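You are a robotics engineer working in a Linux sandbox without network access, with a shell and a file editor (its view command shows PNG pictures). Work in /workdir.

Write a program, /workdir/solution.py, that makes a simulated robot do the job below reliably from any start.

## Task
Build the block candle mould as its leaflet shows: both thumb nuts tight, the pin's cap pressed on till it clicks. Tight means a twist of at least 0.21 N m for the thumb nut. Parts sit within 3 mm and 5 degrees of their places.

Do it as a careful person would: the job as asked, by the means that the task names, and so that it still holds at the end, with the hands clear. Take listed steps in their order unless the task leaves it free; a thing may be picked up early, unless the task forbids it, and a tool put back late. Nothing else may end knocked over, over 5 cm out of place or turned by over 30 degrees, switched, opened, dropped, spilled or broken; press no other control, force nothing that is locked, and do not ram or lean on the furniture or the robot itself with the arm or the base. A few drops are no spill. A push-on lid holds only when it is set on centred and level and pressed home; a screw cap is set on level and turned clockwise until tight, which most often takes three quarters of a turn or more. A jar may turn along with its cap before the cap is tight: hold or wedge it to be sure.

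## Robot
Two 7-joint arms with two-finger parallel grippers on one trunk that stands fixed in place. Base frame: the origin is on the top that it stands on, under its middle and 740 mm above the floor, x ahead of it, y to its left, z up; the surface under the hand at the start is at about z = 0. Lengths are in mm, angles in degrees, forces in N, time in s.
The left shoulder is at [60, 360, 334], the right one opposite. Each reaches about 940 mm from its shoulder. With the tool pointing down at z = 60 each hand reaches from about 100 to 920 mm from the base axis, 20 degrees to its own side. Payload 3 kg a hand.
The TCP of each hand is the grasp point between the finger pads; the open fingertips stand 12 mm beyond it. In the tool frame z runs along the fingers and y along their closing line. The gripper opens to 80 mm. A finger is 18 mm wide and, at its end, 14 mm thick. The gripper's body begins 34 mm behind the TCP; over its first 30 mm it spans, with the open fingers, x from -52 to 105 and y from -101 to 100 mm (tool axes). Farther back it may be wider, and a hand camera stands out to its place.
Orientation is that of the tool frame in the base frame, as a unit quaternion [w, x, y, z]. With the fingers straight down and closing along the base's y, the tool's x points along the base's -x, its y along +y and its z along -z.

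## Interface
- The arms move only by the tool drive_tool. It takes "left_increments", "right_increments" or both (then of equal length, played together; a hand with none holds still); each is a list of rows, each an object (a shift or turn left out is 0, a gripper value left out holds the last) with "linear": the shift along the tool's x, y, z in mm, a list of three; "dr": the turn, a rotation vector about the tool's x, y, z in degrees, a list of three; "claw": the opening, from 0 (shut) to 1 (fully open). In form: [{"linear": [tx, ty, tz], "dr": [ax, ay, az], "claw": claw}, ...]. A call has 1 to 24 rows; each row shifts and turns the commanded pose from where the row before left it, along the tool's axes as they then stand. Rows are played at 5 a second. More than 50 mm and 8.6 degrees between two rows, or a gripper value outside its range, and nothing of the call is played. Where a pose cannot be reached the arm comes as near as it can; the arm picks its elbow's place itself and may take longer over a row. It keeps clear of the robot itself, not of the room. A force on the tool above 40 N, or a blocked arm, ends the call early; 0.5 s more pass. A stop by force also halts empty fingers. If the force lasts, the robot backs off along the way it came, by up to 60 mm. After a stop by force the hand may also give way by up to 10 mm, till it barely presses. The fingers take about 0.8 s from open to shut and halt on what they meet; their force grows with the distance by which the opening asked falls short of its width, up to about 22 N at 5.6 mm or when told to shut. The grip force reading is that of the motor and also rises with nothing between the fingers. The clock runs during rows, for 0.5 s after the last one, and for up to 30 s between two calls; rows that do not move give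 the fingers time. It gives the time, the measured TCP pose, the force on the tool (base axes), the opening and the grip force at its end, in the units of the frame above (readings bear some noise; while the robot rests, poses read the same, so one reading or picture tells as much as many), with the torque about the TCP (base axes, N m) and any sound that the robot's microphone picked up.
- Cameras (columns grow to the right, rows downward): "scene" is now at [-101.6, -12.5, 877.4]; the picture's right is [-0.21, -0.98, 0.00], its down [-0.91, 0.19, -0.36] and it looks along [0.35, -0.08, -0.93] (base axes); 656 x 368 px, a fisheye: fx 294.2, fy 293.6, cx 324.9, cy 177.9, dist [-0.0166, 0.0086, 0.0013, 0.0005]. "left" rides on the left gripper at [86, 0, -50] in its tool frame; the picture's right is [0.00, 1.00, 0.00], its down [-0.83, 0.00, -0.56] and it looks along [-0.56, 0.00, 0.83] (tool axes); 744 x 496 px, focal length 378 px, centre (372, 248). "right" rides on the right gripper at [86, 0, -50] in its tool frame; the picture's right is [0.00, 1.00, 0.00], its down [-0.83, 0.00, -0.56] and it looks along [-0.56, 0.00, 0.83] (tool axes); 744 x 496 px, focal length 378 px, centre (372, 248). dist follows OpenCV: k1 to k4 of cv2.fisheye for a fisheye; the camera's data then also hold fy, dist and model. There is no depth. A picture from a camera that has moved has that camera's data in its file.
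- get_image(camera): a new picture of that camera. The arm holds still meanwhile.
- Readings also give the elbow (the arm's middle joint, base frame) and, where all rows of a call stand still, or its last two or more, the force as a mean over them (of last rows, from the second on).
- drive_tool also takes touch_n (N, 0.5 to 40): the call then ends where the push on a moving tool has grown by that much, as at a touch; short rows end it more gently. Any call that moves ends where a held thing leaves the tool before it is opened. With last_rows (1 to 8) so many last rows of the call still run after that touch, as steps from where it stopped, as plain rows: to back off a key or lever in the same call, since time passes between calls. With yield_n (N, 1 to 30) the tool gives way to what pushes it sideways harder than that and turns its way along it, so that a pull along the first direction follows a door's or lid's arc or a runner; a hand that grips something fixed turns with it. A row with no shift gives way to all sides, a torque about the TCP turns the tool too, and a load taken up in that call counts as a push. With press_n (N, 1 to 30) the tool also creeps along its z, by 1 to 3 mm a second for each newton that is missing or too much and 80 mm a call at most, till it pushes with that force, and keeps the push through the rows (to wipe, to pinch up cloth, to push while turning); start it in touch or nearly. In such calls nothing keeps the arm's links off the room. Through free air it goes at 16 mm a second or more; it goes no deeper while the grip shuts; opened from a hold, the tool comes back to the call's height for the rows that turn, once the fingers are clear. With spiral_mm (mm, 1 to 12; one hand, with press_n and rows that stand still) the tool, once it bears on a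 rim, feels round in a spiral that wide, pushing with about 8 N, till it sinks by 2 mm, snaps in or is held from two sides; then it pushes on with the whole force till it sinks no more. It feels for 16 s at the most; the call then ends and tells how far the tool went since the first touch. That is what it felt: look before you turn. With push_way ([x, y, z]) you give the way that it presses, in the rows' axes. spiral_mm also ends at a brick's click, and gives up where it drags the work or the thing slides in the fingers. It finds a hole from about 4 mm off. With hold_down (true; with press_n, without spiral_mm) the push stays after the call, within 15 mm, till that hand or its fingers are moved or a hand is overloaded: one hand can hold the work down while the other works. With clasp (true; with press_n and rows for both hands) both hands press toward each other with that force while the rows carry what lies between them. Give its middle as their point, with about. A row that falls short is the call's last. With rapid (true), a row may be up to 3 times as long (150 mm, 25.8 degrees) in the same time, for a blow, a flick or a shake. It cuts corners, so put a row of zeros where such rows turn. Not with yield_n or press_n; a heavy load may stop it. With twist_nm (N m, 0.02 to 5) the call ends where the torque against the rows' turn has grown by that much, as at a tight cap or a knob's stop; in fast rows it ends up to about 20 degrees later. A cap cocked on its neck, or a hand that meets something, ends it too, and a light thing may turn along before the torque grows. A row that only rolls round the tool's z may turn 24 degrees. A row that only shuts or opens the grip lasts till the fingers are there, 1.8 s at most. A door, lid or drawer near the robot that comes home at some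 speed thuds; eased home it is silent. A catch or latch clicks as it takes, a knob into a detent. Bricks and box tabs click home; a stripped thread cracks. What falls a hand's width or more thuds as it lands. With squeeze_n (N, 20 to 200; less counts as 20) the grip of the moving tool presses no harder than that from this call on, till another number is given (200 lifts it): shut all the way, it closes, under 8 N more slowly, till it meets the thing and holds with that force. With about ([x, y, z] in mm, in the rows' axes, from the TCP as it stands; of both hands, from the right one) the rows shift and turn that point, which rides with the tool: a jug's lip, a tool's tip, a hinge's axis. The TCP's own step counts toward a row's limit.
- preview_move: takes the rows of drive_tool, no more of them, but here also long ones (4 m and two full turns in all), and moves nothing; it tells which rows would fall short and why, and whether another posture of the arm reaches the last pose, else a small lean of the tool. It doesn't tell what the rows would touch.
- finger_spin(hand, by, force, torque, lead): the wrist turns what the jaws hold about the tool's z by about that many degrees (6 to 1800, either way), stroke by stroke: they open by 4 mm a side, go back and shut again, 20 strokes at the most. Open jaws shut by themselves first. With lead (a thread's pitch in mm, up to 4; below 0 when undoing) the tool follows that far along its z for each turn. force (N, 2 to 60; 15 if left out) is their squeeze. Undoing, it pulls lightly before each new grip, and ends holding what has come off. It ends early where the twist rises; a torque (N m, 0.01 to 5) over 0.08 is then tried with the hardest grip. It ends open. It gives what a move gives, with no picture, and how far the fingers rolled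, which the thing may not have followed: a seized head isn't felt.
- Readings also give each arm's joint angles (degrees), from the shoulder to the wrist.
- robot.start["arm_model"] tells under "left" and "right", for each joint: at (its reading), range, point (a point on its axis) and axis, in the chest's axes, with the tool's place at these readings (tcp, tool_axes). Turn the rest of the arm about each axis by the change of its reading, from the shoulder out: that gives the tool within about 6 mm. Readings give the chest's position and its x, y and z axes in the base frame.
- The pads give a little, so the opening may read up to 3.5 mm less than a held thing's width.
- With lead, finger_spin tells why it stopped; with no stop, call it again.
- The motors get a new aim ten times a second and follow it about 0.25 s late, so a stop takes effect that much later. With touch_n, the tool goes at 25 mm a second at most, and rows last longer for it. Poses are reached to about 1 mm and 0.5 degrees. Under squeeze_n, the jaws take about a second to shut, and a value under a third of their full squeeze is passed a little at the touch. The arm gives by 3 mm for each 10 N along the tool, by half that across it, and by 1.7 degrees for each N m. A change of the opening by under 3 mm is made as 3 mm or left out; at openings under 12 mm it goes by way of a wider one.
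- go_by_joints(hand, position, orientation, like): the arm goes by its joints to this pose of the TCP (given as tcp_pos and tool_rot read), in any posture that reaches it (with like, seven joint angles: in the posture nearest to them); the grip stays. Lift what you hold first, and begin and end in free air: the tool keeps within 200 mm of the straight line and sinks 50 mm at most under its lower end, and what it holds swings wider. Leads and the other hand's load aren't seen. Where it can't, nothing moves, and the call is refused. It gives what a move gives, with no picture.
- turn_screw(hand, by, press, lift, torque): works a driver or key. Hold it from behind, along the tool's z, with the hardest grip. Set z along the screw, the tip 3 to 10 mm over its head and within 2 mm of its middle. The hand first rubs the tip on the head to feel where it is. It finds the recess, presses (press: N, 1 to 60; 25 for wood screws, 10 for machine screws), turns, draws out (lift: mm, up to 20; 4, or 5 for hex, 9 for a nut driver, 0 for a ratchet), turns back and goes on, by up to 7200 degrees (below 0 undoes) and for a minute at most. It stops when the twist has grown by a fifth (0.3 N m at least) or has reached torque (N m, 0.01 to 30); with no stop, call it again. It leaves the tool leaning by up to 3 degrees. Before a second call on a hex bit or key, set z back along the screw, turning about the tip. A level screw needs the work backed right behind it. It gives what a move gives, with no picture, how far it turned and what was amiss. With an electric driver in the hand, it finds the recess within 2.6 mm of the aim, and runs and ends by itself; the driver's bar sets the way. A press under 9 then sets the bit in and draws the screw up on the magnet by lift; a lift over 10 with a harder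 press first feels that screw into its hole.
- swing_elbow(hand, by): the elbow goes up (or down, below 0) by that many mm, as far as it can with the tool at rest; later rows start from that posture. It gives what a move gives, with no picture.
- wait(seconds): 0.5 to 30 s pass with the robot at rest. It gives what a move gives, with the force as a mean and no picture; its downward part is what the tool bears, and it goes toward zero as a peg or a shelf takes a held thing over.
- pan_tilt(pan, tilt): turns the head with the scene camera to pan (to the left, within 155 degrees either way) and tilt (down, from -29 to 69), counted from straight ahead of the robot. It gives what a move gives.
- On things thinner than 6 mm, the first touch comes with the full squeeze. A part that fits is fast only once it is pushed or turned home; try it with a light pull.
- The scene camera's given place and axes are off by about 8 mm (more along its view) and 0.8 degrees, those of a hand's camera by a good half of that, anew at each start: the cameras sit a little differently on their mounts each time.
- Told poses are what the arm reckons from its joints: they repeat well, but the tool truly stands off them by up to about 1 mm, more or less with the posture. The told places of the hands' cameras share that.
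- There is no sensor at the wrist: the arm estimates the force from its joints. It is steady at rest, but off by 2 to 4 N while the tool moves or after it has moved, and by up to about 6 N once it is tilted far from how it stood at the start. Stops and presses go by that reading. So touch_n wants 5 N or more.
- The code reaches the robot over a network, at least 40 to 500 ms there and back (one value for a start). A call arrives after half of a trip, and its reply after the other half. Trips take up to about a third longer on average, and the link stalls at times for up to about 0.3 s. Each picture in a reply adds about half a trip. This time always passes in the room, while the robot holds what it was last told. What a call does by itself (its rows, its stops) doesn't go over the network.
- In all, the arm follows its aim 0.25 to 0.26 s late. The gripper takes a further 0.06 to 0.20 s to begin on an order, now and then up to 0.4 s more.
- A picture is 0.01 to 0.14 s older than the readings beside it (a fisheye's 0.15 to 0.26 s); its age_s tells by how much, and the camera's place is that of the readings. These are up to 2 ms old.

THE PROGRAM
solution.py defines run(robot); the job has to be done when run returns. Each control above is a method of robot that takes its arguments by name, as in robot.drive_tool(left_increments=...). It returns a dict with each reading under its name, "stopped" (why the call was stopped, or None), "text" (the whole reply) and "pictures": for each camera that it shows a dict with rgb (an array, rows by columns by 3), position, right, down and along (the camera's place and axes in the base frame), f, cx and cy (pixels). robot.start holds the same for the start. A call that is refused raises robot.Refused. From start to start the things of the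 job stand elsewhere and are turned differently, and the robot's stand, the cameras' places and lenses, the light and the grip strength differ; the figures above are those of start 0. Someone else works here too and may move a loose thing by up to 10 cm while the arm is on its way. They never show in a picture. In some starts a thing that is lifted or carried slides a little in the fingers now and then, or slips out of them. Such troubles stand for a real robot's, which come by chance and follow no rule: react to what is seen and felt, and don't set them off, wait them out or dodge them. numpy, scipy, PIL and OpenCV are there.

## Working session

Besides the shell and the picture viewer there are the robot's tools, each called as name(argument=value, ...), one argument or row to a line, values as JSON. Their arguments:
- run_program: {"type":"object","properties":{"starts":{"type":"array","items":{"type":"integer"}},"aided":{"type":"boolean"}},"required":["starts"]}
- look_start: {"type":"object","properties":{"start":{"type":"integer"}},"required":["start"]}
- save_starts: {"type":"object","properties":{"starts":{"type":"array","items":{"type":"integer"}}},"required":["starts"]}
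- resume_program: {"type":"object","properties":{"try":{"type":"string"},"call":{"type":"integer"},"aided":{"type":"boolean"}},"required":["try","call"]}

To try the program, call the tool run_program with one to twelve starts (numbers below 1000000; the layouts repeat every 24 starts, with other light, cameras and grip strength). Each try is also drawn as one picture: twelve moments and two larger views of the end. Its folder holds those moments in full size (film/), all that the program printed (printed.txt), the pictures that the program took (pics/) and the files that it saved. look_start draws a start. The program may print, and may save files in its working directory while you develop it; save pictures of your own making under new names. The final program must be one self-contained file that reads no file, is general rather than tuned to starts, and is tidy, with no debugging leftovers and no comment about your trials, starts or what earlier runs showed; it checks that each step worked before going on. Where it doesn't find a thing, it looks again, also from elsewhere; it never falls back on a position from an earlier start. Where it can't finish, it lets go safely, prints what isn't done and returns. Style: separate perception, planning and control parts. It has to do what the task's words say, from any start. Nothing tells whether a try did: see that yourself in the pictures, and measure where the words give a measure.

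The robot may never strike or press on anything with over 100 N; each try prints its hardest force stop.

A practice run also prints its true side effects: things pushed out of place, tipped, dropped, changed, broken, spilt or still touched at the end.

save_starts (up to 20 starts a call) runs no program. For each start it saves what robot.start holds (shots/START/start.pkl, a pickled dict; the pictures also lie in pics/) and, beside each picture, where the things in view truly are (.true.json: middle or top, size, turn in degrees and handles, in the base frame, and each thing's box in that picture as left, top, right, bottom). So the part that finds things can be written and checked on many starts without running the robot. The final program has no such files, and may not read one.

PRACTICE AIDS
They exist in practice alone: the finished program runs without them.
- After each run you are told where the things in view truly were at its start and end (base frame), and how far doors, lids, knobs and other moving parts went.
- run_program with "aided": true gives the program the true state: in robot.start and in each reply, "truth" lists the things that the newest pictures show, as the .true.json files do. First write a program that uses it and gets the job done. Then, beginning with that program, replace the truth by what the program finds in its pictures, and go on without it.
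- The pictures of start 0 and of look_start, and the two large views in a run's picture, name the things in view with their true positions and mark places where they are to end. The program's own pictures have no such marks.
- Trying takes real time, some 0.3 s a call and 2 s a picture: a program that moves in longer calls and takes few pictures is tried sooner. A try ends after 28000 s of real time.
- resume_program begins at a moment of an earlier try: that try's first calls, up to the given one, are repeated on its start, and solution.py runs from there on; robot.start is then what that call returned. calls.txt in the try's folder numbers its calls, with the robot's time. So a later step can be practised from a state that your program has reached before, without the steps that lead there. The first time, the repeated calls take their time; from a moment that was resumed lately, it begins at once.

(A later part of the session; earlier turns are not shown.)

View /workdir/tmp/m.png

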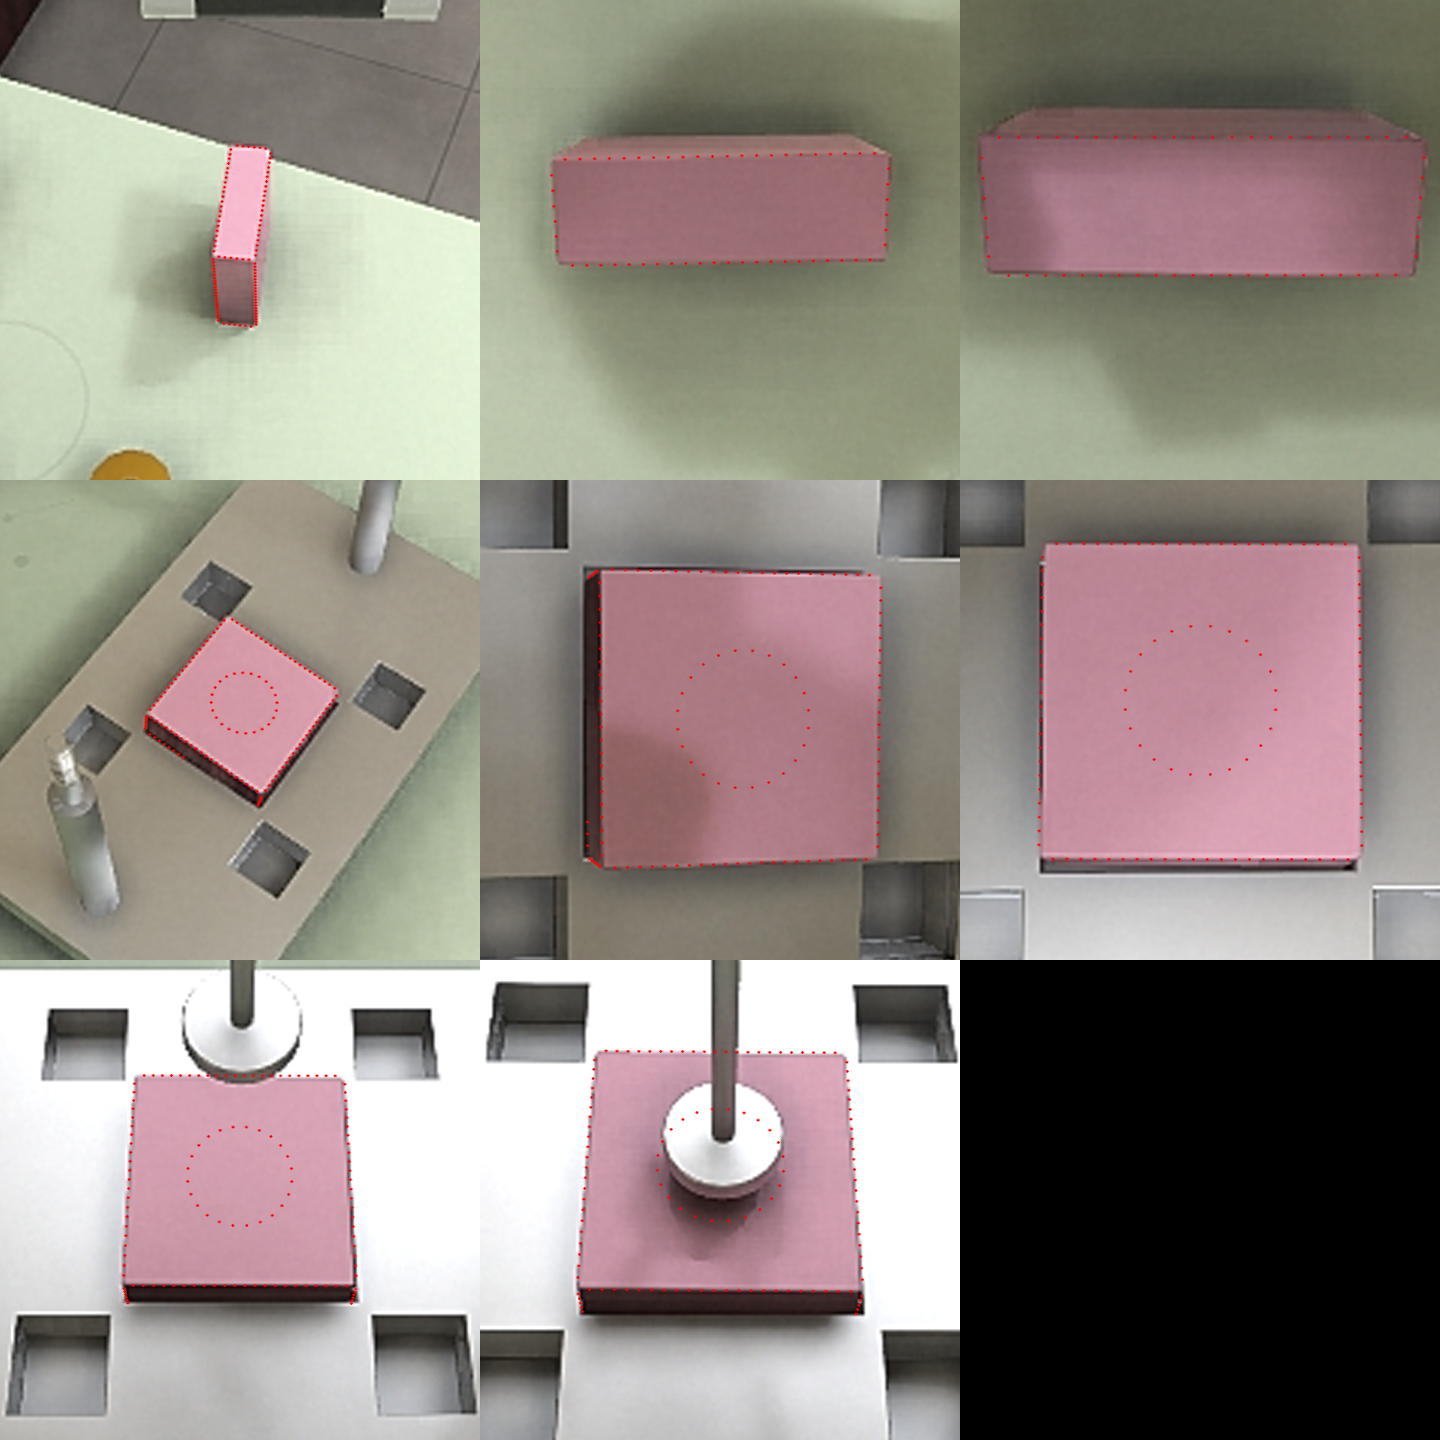

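```bash
cd /workdir; cat src/70_lookout.py
```

```text
# Points on the table for pictures from above, each with the yaw of the hand; the later rounds look from elsewhere.
OVERVIEWS = (((350, -430, 0), (350, -60, 0)), ((270, -560, -40), (260, -150, 30)), ((300, -330, 25), (380, -620, 0)))
# Yaws and pitches of the hand for pictures from near by.
SIDES = ((0, 34), (70, 12), (-70, 12), (0, 55), (0, 8), (140, 30), (70, 34), (-70, 34), (-120, 30))
LOOSE = ((BASE, 1), (RACK, 1), (FRAME, 1), (BAR, 1), (PAD, 1), (NUT, 2), (CAP, 1))
UNCALIBRATED = (7, 7, 5, 1, 1, 2)  # how far off a camera may show a thing before its place on the hand is known


def slacks(thing):
    """How far off its place a thing may seem to stand if it was left alone, and how far if it was nudged."""
    yaw = np.degrees(0.3 / thing.kind.girth) if thing.kind.period else 0.01
    if thing.fallen:
        return np.array([0.8, 0.8, 0.8, 0.7, 0.7, yaw]), np.array([2, 2, 2, 2, 2, 3 * yaw])
    if thing.on is None:
        return np.array([1, 1, 0.8, 0.05, 0.05, yaw]), np.array([4, 4, 1.2, 0.1, 0.1, 10 * yaw])
    lean = 1.5 if thing.kind is PIN else 0.4
    return np.array([0.6, 0.6, 0.4, lean, lean, yaw]), np.array([1.5, 1.5, 2.5, 3, 3, 3 * yaw])


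class Lookout:
    """Takes pictures and keeps the scene up to date."""

    def __init__(self, scene, planner, pilot):
        self.scene, self.planner, self.pilot = scene, planner, pilot

    def look_at(self, arm, target, distance, yaw, pitch):
        """A picture of a point from so far away, or None where the arm can't go there."""
        pose = shift(*target) @ turn(z=yaw) @ FINGERS_DOWN @ turn(y=pitch)
        pose = pose @ shift(*-carry(arm.told_mount, [0, 0, distance]))
        clutter = self.scene.clutter()
        postures, strain = self.planner.stances(arm.side, pose, clutter)
        if not len(postures) or strain[0] > 4:
            return None
        if arm.grip and min(clutter.distance(carry(pose, arm.load)).min() - 25,
                            *self.planner.load_gaps(arm.side, postures[0], arm.load)) < 0:
            return None
        try:
            self.pilot.travel(arm, postures[0])
        except Refusal:
            return None
        arm.play([{}])
        return arm.look()

    def overview(self, places):
        views = [self.look_at(self.pilot.arms['right'], (x, y, 0), 600, yaw, 34) for x, y, yaw in places]
        return list(filter(None, views))

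    def views_around(self, arm, target):
        """Pictures of a point from near by, from one side after another."""
        for yaw, pitch in SIDES:
            view = self.look_at(arm, target, 400, bearing(arm.model.shoulder, target) + yaw, pitch)
            if view:
                yield view

    def calibrate(self, arm, thing):
        """Finds where the arm's camera sits and how far its joints read off, from pictures of a large thing."""
        shape, blockers, views, poses = thing.kind.shape, self.scene.blockers(thing), [], []
        for view in self.views_around(arm, carry(thing.pose, [0, 0, 20])):
            seen = track([view], shape, thing.pose, UNCALIBRATED, blockers)
            if seen.support > 0.6:
                views.append(view)
                poses.append(seen.pose)
        strays = functools.partial(arm.model.strays, [view.posture for view in views])
        mount, zeros, scatter = calibration(views, poses, strays) if len(views) > 3 else (None, None, np.inf)
        log('calibrated', arm.side, len(views), round(scatter, 2), as_step(inverse(arm.told_mount) @ mount).round(2) if mount is not None else '', zeros)
        if scatter > 1:
            raise Trouble(f'the {arm.side} camera has too few pictures that agree on the {thing.kind.name}')
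        arm.mount, arm.zeros, arm.calibrated = mount, zeros, True
        arm.correct(views)
        pose = track(views, shape, thing.pose, UNCALIBRATED, blockers).pose
        log('  at', as_step(pose).round(2))
        thing.put(levelled(pose, 0))

    def survey(self):
        """Calibrates the right camera and finds all the things of the job."""
        arm, views = self.pilot.arms['right'], []
        for places in OVERVIEWS:
            views += self.overview(places)
            if not arm.calibrated:
                seen = best_of(seen for view in views for seen in Table([view]).find(BASE, ()))
                if seen.support < 0.6:
                    continue
                self.scene.things = [Thing(BASE, seen.pose)]
                try:
                    self.calibrate(arm, self.scene.things[0])
                except Trouble as trouble:
                    print(f'Trouble: {trouble}.')
                    self.scene.things, views = [], []
                    continue
                arm.correct(views)
            self.scene.table = Table(views)
            for kind, count in LOOSE:
                for _ in range(count - len(self.scene.all_of(kind))):
                    self.discover(kind)
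            if not self.missing():
                self.note_surroundings()
                return
        raise Impasse(f'no picture shows the {" or the ".join(self.missing())}')

    def missing(self):
        return [kind.name for kind, count in LOOSE if len(self.scene.all_of(kind)) < count]

    def search(self, kind):
        """The pose of a thing that lies on the table clear of the known things, or None."""
        known, berth = Clutter(self.scene.placed), min(kind.shape.corners[:, :2].max() + 8, 25)
        seen = best_of(seen for seen in self.scene.table.find(kind, self.scene.blockers())
                       if known.distance(seen.pose[:3, 3] + 10 * UP) > berth)
        log('search', kind.name, as_step(seen.pose).round(1), round(seen.support, 2))
        return levelled(seen.pose, kind.rest[2, 3]) if seen.support > 0.45 else None

    def discover(self, kind):
        pose = self.search(kind)
        if pose is not None:
            thing, views = Thing(kind, pose), self.scene.table.views
            self.scene.things.append(thing)
            for slot in rack_slots(thing) if kind is RACK else ():
                rivals = [other for other in rack_slots(thing) if np.allclose(other.place, slot.place)]
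                if slot.kind is max(rivals, key=lambda other: paint_merit(views, other.kind, other.pose)[0]).kind:
                    self.scene.things.append(Thing(slot.kind, slot.place, thing))

    def note_surroundings(self):
        """Adds what the arms must keep clear of: the frame's rest, the leaflets and any other things."""
        scene, table = self.scene, self.scene.table
        frame, bar = scene.all_of(FRAME)[0].pose, scene.all_of(BAR)[0].pose
        side = np.sign(carry(inverse(frame), bar[:3, 3])[1])
        scene.rests = [Seat(FRAME, frame, 0), Seat(BAR, bar, 0)]
        scene.things.append(Thing(REST, upright(*carry(frame, [0, 26 * side, 0])[:2], 0, yaw_of(frame))))
        back = table.covered[table.covered[:, 0] > 430]
        back = back[table.room(back - [18, 0, 0]) > 0]
        for seen in table.find(LEAFLET, scene.blockers(), back, (-102, -78)):
            others = scene.all_of(LEAFLET)
            if len(others) < 2 and all(apart(seen.pose, other.pose) > 400 for other in others):
                scene.things.append(Thing(LEAFLET, seen.pose))
                log('leaflet', seen.pose[:3, 3].round(), round(yaw_of(seen.pose)), round(seen.support, 2))
        scene.strangers = table.strangers(scene.clutter())

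    def shapes_of(self, thing):
        """A thing's own shape and then, as the frame hides most of the base, its shape with the frame on it."""
        shape, frames = thing.kind.shape, [frame for frame in self.scene.all_of(FRAME) if frame.on is thing]
        return [shape, *(shape.joined([(FRAME.shape, frame.place)]) for frame in frames)]

    def follow(self, views, thing):
        """Corrects a thing's pose by some pictures. Gives whether they show it, or None if it is out of sight."""
        for shape in self.shapes_of(thing):
            seen, moved = find_again(views, shape, thing.anchor, *slacks(thing), self.scene.blockers(thing))
            if seen.points < 20:
                return None
            if seen.support >= (0.4 if thing.on or thing.fallen else 0.55):
                break
        else:
            return False
        if moved:
            log('  MOVED', thing.kind.name, as_step(inverse(thing.anchor) @ seen.pose))
            sunk = shift(z=thing.anchor[2, 3] - seen.pose[2, 3]) @ seen.pose
            thing.put(sunk if thing.on or thing.fallen else levelled(sunk, sunk[2, 3]), thing.on)
        thing.drift = inverse(thing.anchor) @ seen.pose
        return True

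    def confirm(self, views, *things):
        """Follows some things, each after what it stands on. The latest picture has to show them, too."""
        for thing in dict.fromkeys(other for thing in things for other in (thing.on, thing) if other):
            if self.follow(views, thing) is False or (len(views) > 1 and not self.shows(views[-1], thing)):
                thing.astray = True
                raise Trouble(f'the {thing.kind.name} is not seen where it should be')

    def confirm_upright(self, views, pin):
        """A stricter check on the pin, which from one side can look much the same once it has toppled."""
        seen = track(views, PIN.shape, pin.anchor, slacks(pin)[0], self.scene.blockers(pin))
        if seen.points >= 80 and seen.support < 0.53:
            pin.astray = True
            raise Trouble('the pin is not seen standing')

    def shows(self, view, thing):
        sightings = (fit([view], shape, thing.pose, thing.pose, slacks(thing)[0], self.scene.blockers(thing), (2, 1.5))
                     for shape in self.shapes_of(thing))
        return any(seen.points < 20 or seen.support > 0.35 for seen in sightings)

    def gauge(self, views, seat):
        """How high a seat's nut stands over its place on the bar."""
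        nut, slack = seat.part, np.array([0.4, 0.4, THREAD / 3, 0.1, 0.1, 0.01])
        seen = track(views, NUT.shape, shift(z=-THREAD / 2) @ seat.pose, slack, self.scene.blockers(nut))
        if seen.support < 0.4:
            nut.astray = True
            raise Trouble('the nut is not seen on its stud')
        nut.put(seen.pose, nut.on)
        log('  gauge', round((seen.pose - seat.pose)[2, 3] + THREAD, 2), seat.strokes)
        return (seen.pose - seat.pose)[2, 3] + THREAD

    def look_round(self, seats):
        """Looks at the whole table again, and from near by for each thing that is astray."""
        scene, views = self.scene, self.overview(OVERVIEWS[0])
        if views:
            scene.table = Table(views)
            for thing in scene.things:
                if thing.on is None and thing.kind not in (LEAFLET, REST) and not thing.astray:
                    thing.astray = self.follow(views, thing) is False
        for thing in scene.things:
            if thing.astray:
                self.hunt(thing, seats)

    def likely_places(self, thing):
        """A thing's last place, a place where the pictures from above show its like, and places all round."""
        yield thing.middle[:2]
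        pose = None if thing.kind in RACKED else self.search(thing.kind)
        if pose is not None:
            yield pose[:2, 3]
        yield from thing.middle[:2] + ring(250, 6)

    def hunt(self, thing, seats):
        """Looks for a thing from near by, at one place after another, till it is sure. Checks on its neighbours."""
        best, best_views = best_of([]), []
        for place in self.likely_places(thing):
            middle = np.r_[np.clip(place, [130, -680], [480, 280]), 0]
            views = list(itertools.islice(self.views_around(self.pilot.arms['right'], middle), 4))
            if len(views) > 1:
                for large in self.scene.placed:
                    if large.kind in (BASE, RACK) and apart(large.pose, shift(*middle)) < 200:
                        self.follow(views, large)
                seen = self.seek(views, thing, middle, seats)
                if seen.support > best.support:
                    best, best_views = seen, views
            if best.support > 0.62:
                break
        if not self.settle(thing, best):
            raise Impasse(f'no picture shows the {thing.kind.name} any more')
        for other in self.scene.placed:
            if other.on and apart(other.pose, thing.pose) < 150 and self.follow(best_views, other) is False:
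                other.astray = True
                self.settle(other, self.seek(best_views, other, np.r_[other.middle[:2], 0], seats))
                other.astray = False

    def seek(self, views, thing, middle, seats):
        """The best sighting of a thing: at its last place, in a seat or slot, or lying anyhow near a point."""
        scene, kind, blockers = self.scene, thing.kind, self.scene.blockers()
        load = [(part.kind.shape, part.place) for part in scene.things if part.on is thing]
        shape = kind.shape.joined(load) if load else kind.shape
        homes = [thing] + [Thing(kind, shift(z=height) @ seat.place, seat.on)
                           for seat in scene.vacant(kind) + scene.vacant(kind, seats)
                           if apart(seat.pose, shift(*middle)) < 180 for height in np.arange(0, seat.depth, 8)]

        def judged(seen, on=None):
            seen = credit(views, kind, seen, 0 if on else 0.3)
            return Sighting(seen.pose, (seen.support + 0.05 * bool(on)) * (not scene.is_taken(kind, seen.pose)),
                            seen.points, on)

        found = [judged(track(views, shape, home.anchor, slacks(home)[1], blockers), home.on) for home in homes]
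        if all(seen.support < (0.75 if seen.on else 0.8) for seen in found):
            ground = Ground(middle, scene.blockers(*scene.all_of(LEAFLET)))
            for seen in ground.find(views, kind, shape, yaw_of(thing.pose), blockers):
                found.append(judged(seen))
                if found[-1].support > 0.8 and kind.steepest < 180:
                    break
        seen = fullest(kind, found)  # dev
        log('  SEEK', kind.name, as_step(seen.pose).round(1), round(seen.support, 2), seen.on and seen.on.kind.name, sorted(round(float(s.support), 2) for s in found)[-4:])
        return fullest(kind, found)

    @staticmethod
    def settle(thing, seen):
        """Takes a sighting for a thing's new place, if it is good enough. Gives whether it was."""
        if seen.support < 0.48:
            return False
        pose = seen.pose
        if seen.on is None and tilt_of(pose) < (12 if thing.kind.steepest == 180 and pose[2, 3] < 2.5 else 3):
            pose = levelled(pose, pose[2, 3] * (pose[2, 3] > 2.5))
        expected = thing.middle
        thing.put(pose, seen.on)
        thing.astray = False
        print(f'The {thing.kind.name} is found {np.linalg.norm((thing.middle - expected)[:2]):.0f} mm',
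              f'from where it was thought to be, tilted by {tilt_of(pose):.0f} degrees.')
        return True
```

```bash
cd /workdir; cat src/30_perception.py
```

```text
# ================================================================================================
# Perception
# ================================================================================================

# Spans of hue (degrees), saturation, and brightness as a share of the picture's median.
PAINTS = {
    'metal': ((0, 360), (0, 0.3), (0.25, 9)), 'paper': ((0, 360), (0, 0.35), (0.5, 9)),
    'black': ((0, 360), (0, 0.45), (0, 0.7)), 'wood': ((18, 48), (0.2, 0.75), (0.3, 9)),
    'pink': ((305, 368), (0.12, 0.6), (0.5, 9)), 'red': ((345, 378), (0.4, 1), (0.3, 9)),
    'brass': ((25, 62), (0.5, 1), (0.3, 9)), 'teal': ((140, 215), (0.12, 1), (0.15, 9)),
    'amber': ((20, 55), (0.2, 0.9), (0.25, 9)),
}
LYING = (4, 4, 0.7, 0.3, 0.3, 4)  # how far a first guess at a thing on the table may be off
UNSEEN = 0.35  # what an edge counts for where a picture can't show it


@dataclass
class Sighting:
    pose: np.ndarray
    support: float  # the share of the edge points in view that lie on an edge of the picture
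    points: int
    on: object = None  # the thing in whose seat or slot it is seen


def best_of(sightings):
    return max(sightings, key=lambda seen: seen.support, default=Sighting(shift(), 0.0, 0))


class View:
    """One picture of a hand camera, with the pose of the tool, the camera's place on it and the arm's posture."""

    def __init__(self, picture, tool, mount, opening, posture=None):
        self.rgb = picture['rgb'].astype(np.float32)
        self.focal, self.centre = float(picture['f']), np.array([picture['cx'], picture['cy']]) - 0.5
        self.tool, self.mount, self.opening, self.posture = tool, mount, opening, posture
        self.in_front = [(tool, hand_solids(opening)[:6])]
        self._maps = {}

    def past(self, pose, solids):
        """The same picture, blind also where it shows a part in the hand."""
        view = copy.copy(self)
        view.in_front, view._maps = [*self.in_front, (pose, solids)], {}
        return view

    @property
    def camera(self):
        return self.tool @ self.mount

    @property
    def eye(self):
        return self.camera[:3, 3]

    def pixels(self, points):
        local = (points - self.eye) @ self.camera[:3, :3]
        return local[..., :2] / np.maximum(local[..., 2:], 1e-3) * self.focal + self.centre

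    def cells(self, points):
        """Rows and columns of points; those outside the picture fall on its border."""
        at = np.clip(self.pixels(points) + 0.5, 0, np.array(self.rgb.shape[1::-1]) - 1).astype(int)
        return at[..., 1], at[..., 0]

    def sample(self, image, points, shifts, ways=None):
        """An image's values at some points, with a row for each shift that moves them.

        With ways at the points, the image has a layer for each eighth of a half turn.
        """
        axes, (height, width) = self.camera[:3, :3].T, image.shape[-2:]
        x, y, depth = np.float32(axes @ (points - self.eye).T)[:, None] + np.float32(axes @ shifts.T)[:, :, None]
        depth = np.maximum(depth, 1e-3)
        x, y, (column, row) = x / depth, y / depth, (self.centre + 0.5).tolist()
        cells = (np.int32(np.clip(y * self.focal + row, 0, height - 1)) * width
                 + np.int32(np.clip(x * self.focal + column, 0, width - 1)))
        if ways is not None:
            across, down, away = np.float32(axes @ ways.T)
            cells += (np.int32(cv2.phase(across - x * away, down - y * away) * (8 / np.pi) + 0.5) & 7) * height * width
        return image.take(cells)

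    def _kept(self, key, make):
        if key not in self._maps:
            self._maps[key] = make()
        return self._maps[key]

    @property
    def blind(self):
        """The picture's border, and where it shows the fingers."""
        def make():
            mask = np.ones(self.rgb.shape[:2], np.uint8)
            mask[6:-6, 6:-6] = 0
            for pose, solids in self.in_front:
                for solid in solids:
                    skin = carry(pose, box_skin(solid, 20))
                    ahead = self.pixels(skin[(skin - self.eye) @ self.camera[:3, 2] > 10])
                    if len(ahead):
                        cv2.fillConvexPoly(mask, cv2.convexHull(ahead.round().astype(np.int32)), 1)
            return cv2.dilate(mask, np.ones((5, 5), np.uint8)) > 0
        return self._kept('blind', make)

    def painted(self, paint):
        """1 where the picture shows a paint, 0 where it doesn't, a half where it is blind or dazzled."""
        def make():
            hue, saturation, value = cv2.split(cv2.cvtColor(cv2.blur(self.rgb, (3, 3)), cv2.COLOR_RGB2HSV))
            hues, *spans = PAINTS[paint]
            mask = (hue - hues[0]) % 360 <= hues[1] - hues[0]
            for levels, (low, high) in zip((saturation, value / np.median(value[~self.blind])), spans):
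                mask &= (levels >= low) & (levels <= high)
            glare = (value > 235) & ~mask
            return np.where(self.blind | glare, 0.5, mask).astype(np.float32)
        return self._kept(paint, make)

    def edge_maps(self, spread):
        """For eight ways of an edge: how clear an edge of that way lies within so many pixels, up to 255."""
        def make():
            smooth = cv2.GaussianBlur(self.rgb, (0, 0), 0.8)
            gx, gy = (cv2.Sobel(smooth, -1, *order, scale=1 / 8) for order in ((1, 0), (0, 1)))
            rises = [np.linalg.norm(gy * np.float32(np.cos(way)) - gx * np.float32(np.sin(way)), axis=2)
                     for way in np.arange(8) * np.pi / 8]
            disc = cv2.getStructuringElement(cv2.MORPH_ELLIPSE, (2 * spread + 1,) * 2)
            maps = []
            for k in range(8):
                clear = np.clip((rises[k] - 1.5 * rises[k - 4] - 1) / 8, 0, 1)
                clear = cv2.blur(cv2.dilate(clear, disc), (spread | 1, spread | 1))
                maps.append(np.uint8(255 * np.where(self.blind, UNSEEN, clear)))
            return np.array(maps)
        return self._kept(spread, make)

    def sees(self, points, blockers):
        """Which points are in the picture and behind none of the (pose, boxes) blockers."""
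        seen, rays = ~self.blind[self.cells(points)], self.eye - points
        lengths = np.linalg.norm(rays, axis=1)
        for pose, solids in blockers:
            starts = pose[:3, :3].T @ (points - pose[:3, 3]).T
            paces = 1 / (pose[:3, :3].T @ rays.T / lengths + 1e-9)
            low, high = ((solids[:, side, :, None] + 0.3 - 0.6 * side - starts) * paces for side in (0, 1))
            enter, leave = np.minimum(low, high).max(axis=1), np.maximum(low, high).min(axis=1)
            seen &= ~((leave > 1.5) & (enter < np.minimum(leave, lengths))).any(axis=0)
        return seen

    def edge_offsets(self, at, across, reach):
        """How far across, in pixels, the picture's edge lies from each point, and if there is one."""
        steps = np.arange(-reach - 1, reach + 1.01, 0.5)
        beside = np.array([-1, 0, 1])[:, None] * (across[:, None, None, ::-1] * [1, -1])
        grid = at[:, None, None] + steps[:, None, None] * across[:, None, None] + beside
        samples = cv2.remap(self.rgb, grid.reshape(len(at), -1, 2).astype(np.float32), None, cv2.INTER_CUBIC)
        profile = samples.reshape(len(at), len(steps), 3, 3).mean(axis=2)
        rise = np.linalg.norm(profile[:, 2:] - profile[:, :-2], axis=2)
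        before, here, after, steps = rise[:, :-2], rise[:, 1:-1], rise[:, 2:], steps[2:-2]
        merit = here * (here >= before) * (here >= after) * np.exp(-0.5 * (steps / reach) ** 2)
        best = np.arange(len(at)), merit.argmax(axis=1)
        bend = np.minimum(before - 2 * here + after, -1e-6)[best]
        return steps[best[1]] + np.clip(0.25 * (before - after)[best] / bend, -0.25, 0.25), merit[best] > 6

    def outline(self, shape, pose, blockers):
        """The edge points of a shape that this picture should show, and the edges' ways."""
        points, ways = shape.seen_from(carry(inverse(pose), self.eye))
        seen = self.sees(carry(pose, points), [*blockers, (pose, shape.solids)])
        return points[seen], ways[seen]


def fit(views, shape, start, pivot, slack, blockers=(), reaches=(4, 3, 2, 1.5, 1.5)):
    """Draws a pose onto the pictures' edges. Slack is how far it may be off, in the pivot's axes."""
    def placed(step):
        return pivot @ nudge(step) @ inverse(pivot) @ start

    step, stiffness = np.zeros(6), 1 / np.square(slack)
    for reach in reaches:
        pose, rows = placed(step), [np.zeros((0, 8))]
        for view in views:
            points, ways = view.outline(shape, pose, blockers)
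            if len(points):
                at = view.pixels(carry(pose, points))
                across = unit(view.pixels(carry(pose, points + 0.1 * ways)) - at)[:, ::-1] * [1, -1]
                slopes = [((view.pixels(carry(placed(step + small), points)) - at) * across).sum(axis=1)
                          for small in np.eye(6) * 0.01]
                rows.append(np.c_[np.transpose(slopes) / 0.01, np.transpose(view.edge_offsets(at, across, reach))])
        rows = np.concatenate(rows)
        slopes, offsets, found, change = rows[:, :6], rows[:, 6], rows[:, 7] > 0, np.zeros(6)
        for _ in range(5):
            weights = found / (1 + ((offsets - slopes @ change) / max(0.35, reach / 4)) ** 2)
            change = np.linalg.solve(slopes.T * weights @ slopes + np.diag(stiffness),
                                     slopes.T * weights @ offsets - stiffness * step)
        step = step + change
    on_edge = found & (np.abs(offsets - slopes @ change) < 0.8)
    return Sighting(placed(step), on_edge.sum() / max(len(rows), 1), len(rows))


class Template:
    """Some of the edge points that pictures should show of a shape at one pose, for trying poses like it."""

    def __init__(self, views, shape, pose, grain, blockers, count=80):
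        self.parts = []
        for view in views:
            points, ways = view.outline(shape, pose, blockers)
            if len(points):
                share = len(points) / len(shape.seen_from(carry(inverse(pose), view.eye))[0]) / len(views)
                some = np.linspace(0, len(points) - 1, min(len(points), count)).astype(int)
                spread = int(np.clip(0.7 * grain * view.focal / np.linalg.norm(view.eye - pose[:3, 3]), 1, 6))
                self.parts.append((view, view.edge_maps(spread), points[some], ways[some], share))

    def merit(self, pose, shifts):
        """How well the points lie on the pictures' edges, for each shift that moves a pose."""
        merit = np.full(len(shifts), UNSEEN)
        for view, maps, points, ways, share in self.parts:
            clear = view.sample(maps, carry(pose, points), shifts, ways @ pose[:3, :3].T)
            merit += share * (clear.sum(axis=1) / (255 * len(points)) - UNSEEN)
        return merit


def paint_merit(views, kind, pose, shifts=np.zeros((1, 3))):
    """The share of a thing's spots that show its paint, when it is moved by each of the shifts."""
    spots = carry(pose, kind.spots)
    return np.mean([view.sample(view.painted(kind.paint), spots, shifts).mean(axis=1) for view in views], axis=0)


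def likely_poses(views, shape, trials, grain, blockers, span=50, count=80):
    """Trials are pairs of a pose and shifts for it. Gives the best of every patch and lie, best first.

    One template with a count of points serves for all the shifts within a span.
    """
    best = {}
    for pose, shifts in trials:
        groups = (shifts[:, :2] + span / 2) // span @ [1, 1000]
        for near in (shifts[groups == group] for group in np.unique(groups)):
            merit = Template(views, shape, shift(*near.mean(axis=0)) @ pose, grain, blockers, count).merit(pose, near)
            for k in np.argsort(-merit)[:6]:
                key = *((near[k, :2] + pose[:2, 3]) // 50), *np.round(1.4 * pose[:3, 2])
                if merit[k] > best.get(key, (-1,))[0]:
                    best[key] = merit[k], shift(*near[k]) @ pose
    return [pose for _, pose in sorted(best.values(), key=lambda pair: -pair[0])]


def lattice(step, *halves):
    """Points a step apart in a box around the origin."""
    axes = [np.arange(-(half // step), half // step + 1) * step for half in halves]
    return np.stack(np.meshgrid(*axes, indexing='ij'), -1).reshape(-1, len(halves)).astype(float)


def track(views, shape, pose, slack, blockers, pivot=None):
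    """Finds a shape about where it should be: tries poses within twice the slack, then fits the best."""
    pivot = pose if pivot is None else pivot
    corners = carry(inverse(pivot) @ pose, shape.corners)
    levers = np.radians([np.linalg.norm(np.delete(corners, axis, 1), axis=1).max() for axis in range(3)])
    spans = 2 * np.r_[slack[:3], levers * slack[3:]]
    grain = max(2.5 * np.linalg.norm(views[-1].eye - pose[:3, 3]) / views[-1].focal, spans.max() / 6.1)
    template = Template(views, shape, pose, grain, blockers)
    shifts, trials = lattice(grain, *spans[:3]) @ pivot[:3, :3].T, []
    for swing in lattice(grain, *spans[3:]):
        turned = pivot @ turn(*swing / levers) @ inverse(pivot) @ pose
        merit = template.merit(turned, shifts)
        merit -= 0.02 * (np.linalg.norm(shifts, axis=1) + np.linalg.norm(swing)) / spans.max()
        trials.append((merit.max(), shift(*shifts[merit.argmax()]) @ turned))
    starts = [pose, *(start for _, start in sorted(trials, key=lambda trial: -trial[0])[:2])]
    return best_of(fit(views, shape, start, pivot, slack, blockers, (6, 4, 3, 2, 1.5, 1.5)) for start in starts)


def find_again(views, shape, pose, slack, wide_slack, blockers):
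    """Tracks a shape that should not have moved. Gives the sighting and whether it clearly did move."""
    steady = track(views, shape, pose, slack, blockers)
    if steady.support < 0.85:
        moved = track(views, shape, pose, wide_slack, blockers)
        if moved.support > steady.support + 0.15:
            return moved, True
    return steady, False


class Grip:
    """A part in a hand, and what the hand's pictures show of how it sits there."""
    FIRM, SLID = (0.2, 0.6, 0.2, 0.5, 0.1, 0.5), (0.6, 0.6, 1, 0.5, 1.5, 0.5)  # slacks in the tool's axes

    def __init__(self, side, thing, hold, pose, opening):
        self.side, self.thing, self.planned, self.opening = side, thing, hold, opening
        squared = as_step(pose @ hold.pose) * [1, 0, 1, 0, 1, 0]  # the pads centre the part and square it up
        self.pose = self.anchor = nudge(squared) @ inverse(hold.pose)
        self.stops = 0  # how often the part has stopped above its place
        self.squash = np.diag([1, opening / hold.width if thing.kind is PAD else 1, 1, 1])

    @property
    def hold(self):
        if self.planned.rough or is_near(self.planned.pose, inverse(self.pose), 1.5, 1.5):
            return self.planned
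        return Hold(inverse(self.pose), self.planned.width)

    def watch(self, view):
        """Fits the part to a picture of its hand. Gives the picture for looking past the part."""
        shape, frame = self.thing.kind.shape, view.tool @ self.squash
        steady = track([view], shape, frame @ self.anchor, self.FIRM, (), view.tool)
        seen = self.slipped(view, steady) or steady
        if seen.support > 0.4:
            self.pose = inverse(frame) @ seen.pose
            self.pose[:3, :3] = Rotation.from_matrix(self.pose[:3, :3]).as_matrix()
            if seen is not steady:
                log('  SLID', as_step(self.pose @ inverse(self.anchor)))
                self.anchor = self.pose
        return view.past(view.tool @ self.pose, shape.solids)

    def slipped(self, view, steady):
        """A sighting of the part slid down or swung between the pads, if that fits a picture clearly better."""
        shape, hinge, skin = self.thing.kind.shape, view.tool[:3, 1], carry(self.anchor, self.thing.kind.shape.skin)
        down = unit(hinge[2] * hinge - UP + 0.01 * view.tool[:3, 2])
        depth = np.clip(14 - skin[np.abs(skin[:, 0]) < 12, 2].min(initial=4), 0, 26)
        steps = lattice(1, 4, 0, 26)
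        steps = steps[(steps[:, 2] >= -7) & (steps[:, 2] <= depth)]
        shifts = steps @ [np.cross(hinge, down), hinge, down]
        oddness = 0.012 * np.abs(steps[:, 0]) + np.maximum(0.002 * steps[:, 2], -0.012 * steps[:, 2])
        template, trials = Template([view], shape, shift(*down * depth / 3) @ steady.pose, 1.4, (), 160), []
        for swing in lattice(min(np.degrees(1.4 / np.linalg.norm(skin, axis=1).max()), 3), 32)[:, 0]:
            swung, odd = view.tool @ turn(y=swing) @ inverse(view.tool) @ steady.pose, oddness + 0.002 * abs(swing)
            merit = template.merit(swung, shifts) - odd
            trials += [(merit[k], np.r_[steps[k], swing / 2], shift(*shifts[k]) @ swung, odd[k])
                       for k in np.argsort(-merit)[:3]]

        def worth(seen):
            return (seen.support * min(1, seen.points / 40) + template.merit(seen.pose, np.zeros((1, 3)))[0]) / 2

        best, most, tried = None, worth(steady) + 0.04, []
        for _, step, start, odd in sorted(trials, key=lambda trial: -trial[0]):
            if len(tried) < 5 and all(np.abs(step - other).max() > 2 for other in tried):
                tried.append(step)
                seen = fit([view], shape, start, view.tool, self.SLID, (), (3, 2, 1.5, 1.5))
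                if worth(seen) - odd > most:
                    best, most = seen, worth(seen) - odd
        return best


def calibration(views, poses, strays):
    """What lets the poses of a thing on the table agree best in several pictures.

    Gives the camera's place on the tool, the errors of the joints' zeros, and the scatter that is left.
    Strays gives, for such errors, how the tool stood off its told pose in each picture.
    """
    def misses(steps):
        mount, pose = views[0].mount @ nudge(steps[:6]), poses[0] @ nudge(steps[6:12])
        return np.array([as_step(inverse(pose) @ view.tool @ stray @ mount @ inverse(view.camera) @ seen)
                         for view, stray, seen in zip(views, strays(steps[12:]), poses)])

    def weighed(steps):
        off_table = (poses[0] @ nudge(steps[6:12]))[2, [0, 1, 3]]
        return np.r_[(misses(steps) / [0.25, 0.25, 0.35, 0.15, 0.15, 0.05]).ravel(), off_table / [0.001, 0.001, 0.3],
                     steps[:6] / [5, 5, 5, 0.35, 0.35, 0.35], steps[12:] / 0.1]

    steps = least_squares(weighed, np.zeros(19), loss='soft_l1').x
    return views[0].mount @ nudge(steps[:6]), steps[12:], float(np.sqrt(np.mean(misses(steps)[:, :3] ** 2)))


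def credit(views, kind, seen, share=0.0):
    """A sighting with its support lessened where the paint is wrong, or less than a share of the thing shows."""
    facing = sum(len(kind.shape.seen_from(carry(inverse(seen.pose), view.eye))[0]) for view in views)
    seen.support *= min(1, seen.points / max(30, share * facing)) * (1 + paint_merit(views, kind, seen.pose)[0]) / 2
    return seen


def fullest(kind, sightings):
    """The best sighting or, where a thing shows alike either way up, the one there that explains most edges."""
    best = best_of(sightings)
    middle = Thing(kind, best.pose).middle
    rivals = [seen for seen in sightings if np.linalg.norm(Thing(kind, seen.pose).middle - middle) < 8]
    return max(rivals, key=lambda seen: seen.support * seen.points ** 0.15, default=best)


def attitudes(kind, yaw, step, spin_step):
    """Turns about its middle, some steps apart, that cover all the ways in which a thing can lie."""
    for tilt in np.linspace(0, kind.steepest, round(kind.steepest / step) + 1):
        sine = np.sin(np.radians(tilt))
        span = 360 if sine > 0.01 else kind.period
        spins = np.linspace(0, kind.period, max(1, round(kind.period * sine / spin_step)), endpoint=False)
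        for swing in np.linspace(-span / 2, span / 2, max(1, round(span / step)), endpoint=False):
            for spin in spins:
                yield turn(z=yaw + swing) @ turn(x=tilt) @ turn(z=spin) @ shift(z=-kind.height / 2)


class Ground:
    """The heights of the known things around a point of the table."""
    GRAIN, CELLS, WINDOW = 2.0, 300, 175

    def __init__(self, middle, supports):
        self.middle, heights = middle, np.zeros(self.CELLS ** 2, np.float32)
        self.corner = middle - self.GRAIN * self.CELLS / 2
        for pose, solids in supports:
            points = carry(pose, np.concatenate([box_skin(solid, 0.7 * self.GRAIN) for solid in solids]))
            points = points[np.abs(points - middle)[:, :2].max(axis=1) < self.GRAIN * (self.CELLS / 2 - 1)]
            np.maximum.at(heights, self._cells(points - self.corner), points[:, 2])
        self.heights = cv2.erode(heights.reshape(self.CELLS, -1), np.ones((3, 3)))

    def _cells(self, steps):
        return np.round(steps[:, :2] / self.GRAIN).astype(int) @ [self.CELLS, 1]

    def resting(self, shape, pose, shifts):
        """Level shifts, each raised till the shape just rests on the ground."""
        skin = carry(pose, shape.skin)
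        skin = skin[np.argsort(skin[:, 2])]
        underside = skin[np.unique(skin[:, :2] // 6 @ [1, 1000], return_index=True)[1]]
        cells = self._cells(underside - self.corner)[:, None] + self._cells(shifts)
        rises = self.heights.take(cells, mode='clip') - np.float32(underside[:, 2:])
        return np.c_[shifts[:, :2], rises.max(axis=0)]

    def find(self, views, kind, shape, yaw, blockers):
        """Sightings of a thing that lies anyhow on this ground, the likeliest first."""
        reach = np.hypot(kind.girth, kind.height / 2)
        grain = np.clip(reach / 8, 3, 6)
        step, spin_step = np.minimum(np.degrees(1.5 * grain / np.array([reach, kind.girth])), 30)
        window, column, trials = lattice(grain, self.WINDOW, self.WINDOW, 0), np.outer(np.arange(2, 150, 4), UP), []
        tint = np.mean([view.sample(view.painted(kind.paint), column + self.middle, window) for view in views], axis=0)
        window = window[cKDTree(window[tint.max(axis=1) > 0.45]).query(window)[0] < reach]
        for pose in (shift(*self.middle) @ pose for pose in attitudes(kind, yaw, step, spin_step)):
            shifts = self.resting(kind.shape, pose, window)
            trials.append((pose, shifts[paint_merit(views, kind, pose, shifts) >= 0.4]))
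        trials = [(pose, lattice(grain / 2, *[grain / 2] * 3))
                  for pose in likely_poses(views, shape, trials, grain, (), 999, 36)[:120]]
        lean, spin = step / 2 if kind.steepest else 0.05, spin_step / 2 if kind.period else 0.01
        slack = np.array([*[grain / 2] * 3, lean, lean, spin])
        for pose in likely_poses(views, shape, trials, 0.7 * grain, blockers)[:16]:
            seen = track(views, shape, pose, slack, blockers, pose @ shift(z=kind.height / 2))
            gap = abs(self.resting(kind.shape, seen.pose, np.zeros((1, 3)))[0, 2])
            seen.support *= 1 - np.clip(gap - 1, 0, 5) / 20
            yield seen


class Table:
    """Where pictures from above show the table top bare, and where something covers it."""
    GRAIN, CORNER, CELLS = 3.0, np.array([-90.0, -870.0]), (250, 460)

    def __init__(self, views):
        self.views = views
        grid = np.dstack([np.indices(self.CELLS).transpose(1, 2, 0) * self.GRAIN + self.CORNER,
                          np.zeros(self.CELLS)])
        before_robot = (np.abs(grid[..., :2] - [280, -80]) < [200, 380]).all(axis=2)
        bare = np.zeros(self.CELLS, np.uint8)
        for view in views:
            cells = view.cells(grid)
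            tint = np.log(cv2.blur(view.rgb, (3, 3))[cells] + 1) @ [[-0.5, 0.5], [1, 0], [-0.5, -0.5]]
            seen = ~view.blind[cells]
            sample = tint[seen & before_robot]
            green, warm = np.median(sample[sample[:, 0] > np.percentile(sample[:, 0], 45)], axis=0)
            bare |= seen & (np.abs(tint - [1.3 * green, warm]) < [0.78 * green, 0.07]).all(axis=2)
        _, labels, stats, _ = cv2.connectedComponentsWithStats(cv2.morphologyEx(bare, cv2.MORPH_OPEN, np.ones((3, 3))))
        bare = np.uint8((labels > 0) & (stats[labels, cv2.CC_STAT_AREA] > 1000))
        top = cv2.fillConvexPoly(np.zeros_like(bare), cv2.convexHull(cv2.findNonZero(bare)), 1)
        self.points, self.covered = grid[top > 0], grid[top > bare]
        self._room = cv2.distanceTransform(bare, cv2.DIST_L2, 5) * self.GRAIN

    def room(self, points):
        """How far the table is bare around each point."""
        cells = np.clip((points[..., :2] - self.CORNER) / self.GRAIN + 0.5, 0, np.subtract(self.CELLS, 1)).astype(int)
        return self._room[cells[..., 0], cells[..., 1]]

    def strangers(self, clutter):
        """Points on whatever covers the table ahead of the robot's feet, away from the known things."""
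        ahead = self.points[np.abs(self.points[:, 0] - 320) < 140]
        bare = self.room(ahead) > 0
        points = ahead[~bare & (ahead[:, 1] > ahead[bare, 1].min() + 15)]
        return points[clutter.distance(points) > 40][::2] + [0, 0, 36]

    def find(self, kind, blockers, where=None, yaws=None):
        """Sightings of a kind that lies by itself on the table, best first."""
        grain = self.GRAIN * (2 if np.ptp(kind.shape.corners, axis=0).max() > 150 else 1)
        small = kind.girth < 20  # such a thing may pass for bare table, whose colour it mirrors
        where, trials = (self.points if small else self.covered) if where is None else where, []
        where = where[((where[:, :2] - self.CORNER) % grain == 0).all(axis=1)]
        rest = shift(*-carry(kind.rest, kind.spots[0])[:2]) @ kind.rest
        step = np.degrees(1.5 * grain / np.linalg.norm(carry(rest, kind.shape.skin)[:, :2], axis=1).max())
        for yaw in np.arange(*(yaws or (0, kind.period or 1)), step):
            pose, shifts = turn(z=yaw) @ rest, where
            for spot in () if small else carry(pose, kind.spots):
                shifts = shifts[self.room(shifts + spot) <= 2 * self.GRAIN]
            shifts = shifts[self._apartness(kind, pose, shifts) >= 0.3]
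            trials.append((pose, shifts[paint_merit(self.views, kind, pose, shifts) >= 0.45]))
        found = []
        for pose in likely_poses(self.views, kind.shape, trials, grain, blockers)[:8]:
            seen = credit(self.views, kind, fit(self.views, kind.shape, pose, shift(*pose[:3, 3]), LYING, blockers))
            alone = self._apartness(kind, seen.pose)[0]
            seen.support *= min(1, 0.5 + alone) if kind.girth > 40 else min(1, 0.06 + alone) ** 2
            found.append(seen)
        return sorted(found, key=lambda seen: -seen.support)

    def _apartness(self, kind, pose, shifts=np.zeros((1, 3))):
        """The share of a band around a thing in which the table is bare."""
        corners = carry(pose, kind.shape.corners)[:, :2].astype(np.float32)
        middle, size, angle = cv2.minAreaRect(corners)
        band = cv2.boxPoints((middle, np.add(size, 18), angle))
        sides = np.roll(band, -1, axis=0) - band
        counts = np.round(16 * np.linalg.norm(sides, axis=1) / np.linalg.norm(sides, axis=1).sum())
        band = np.concatenate([corner + np.outer(np.arange(0.5, count) / count, side)
                               for corner, side, count in zip(band, sides, counts)])
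        return (self.room(band + shifts[:, None, :2]) > 0).mean(axis=1)
```

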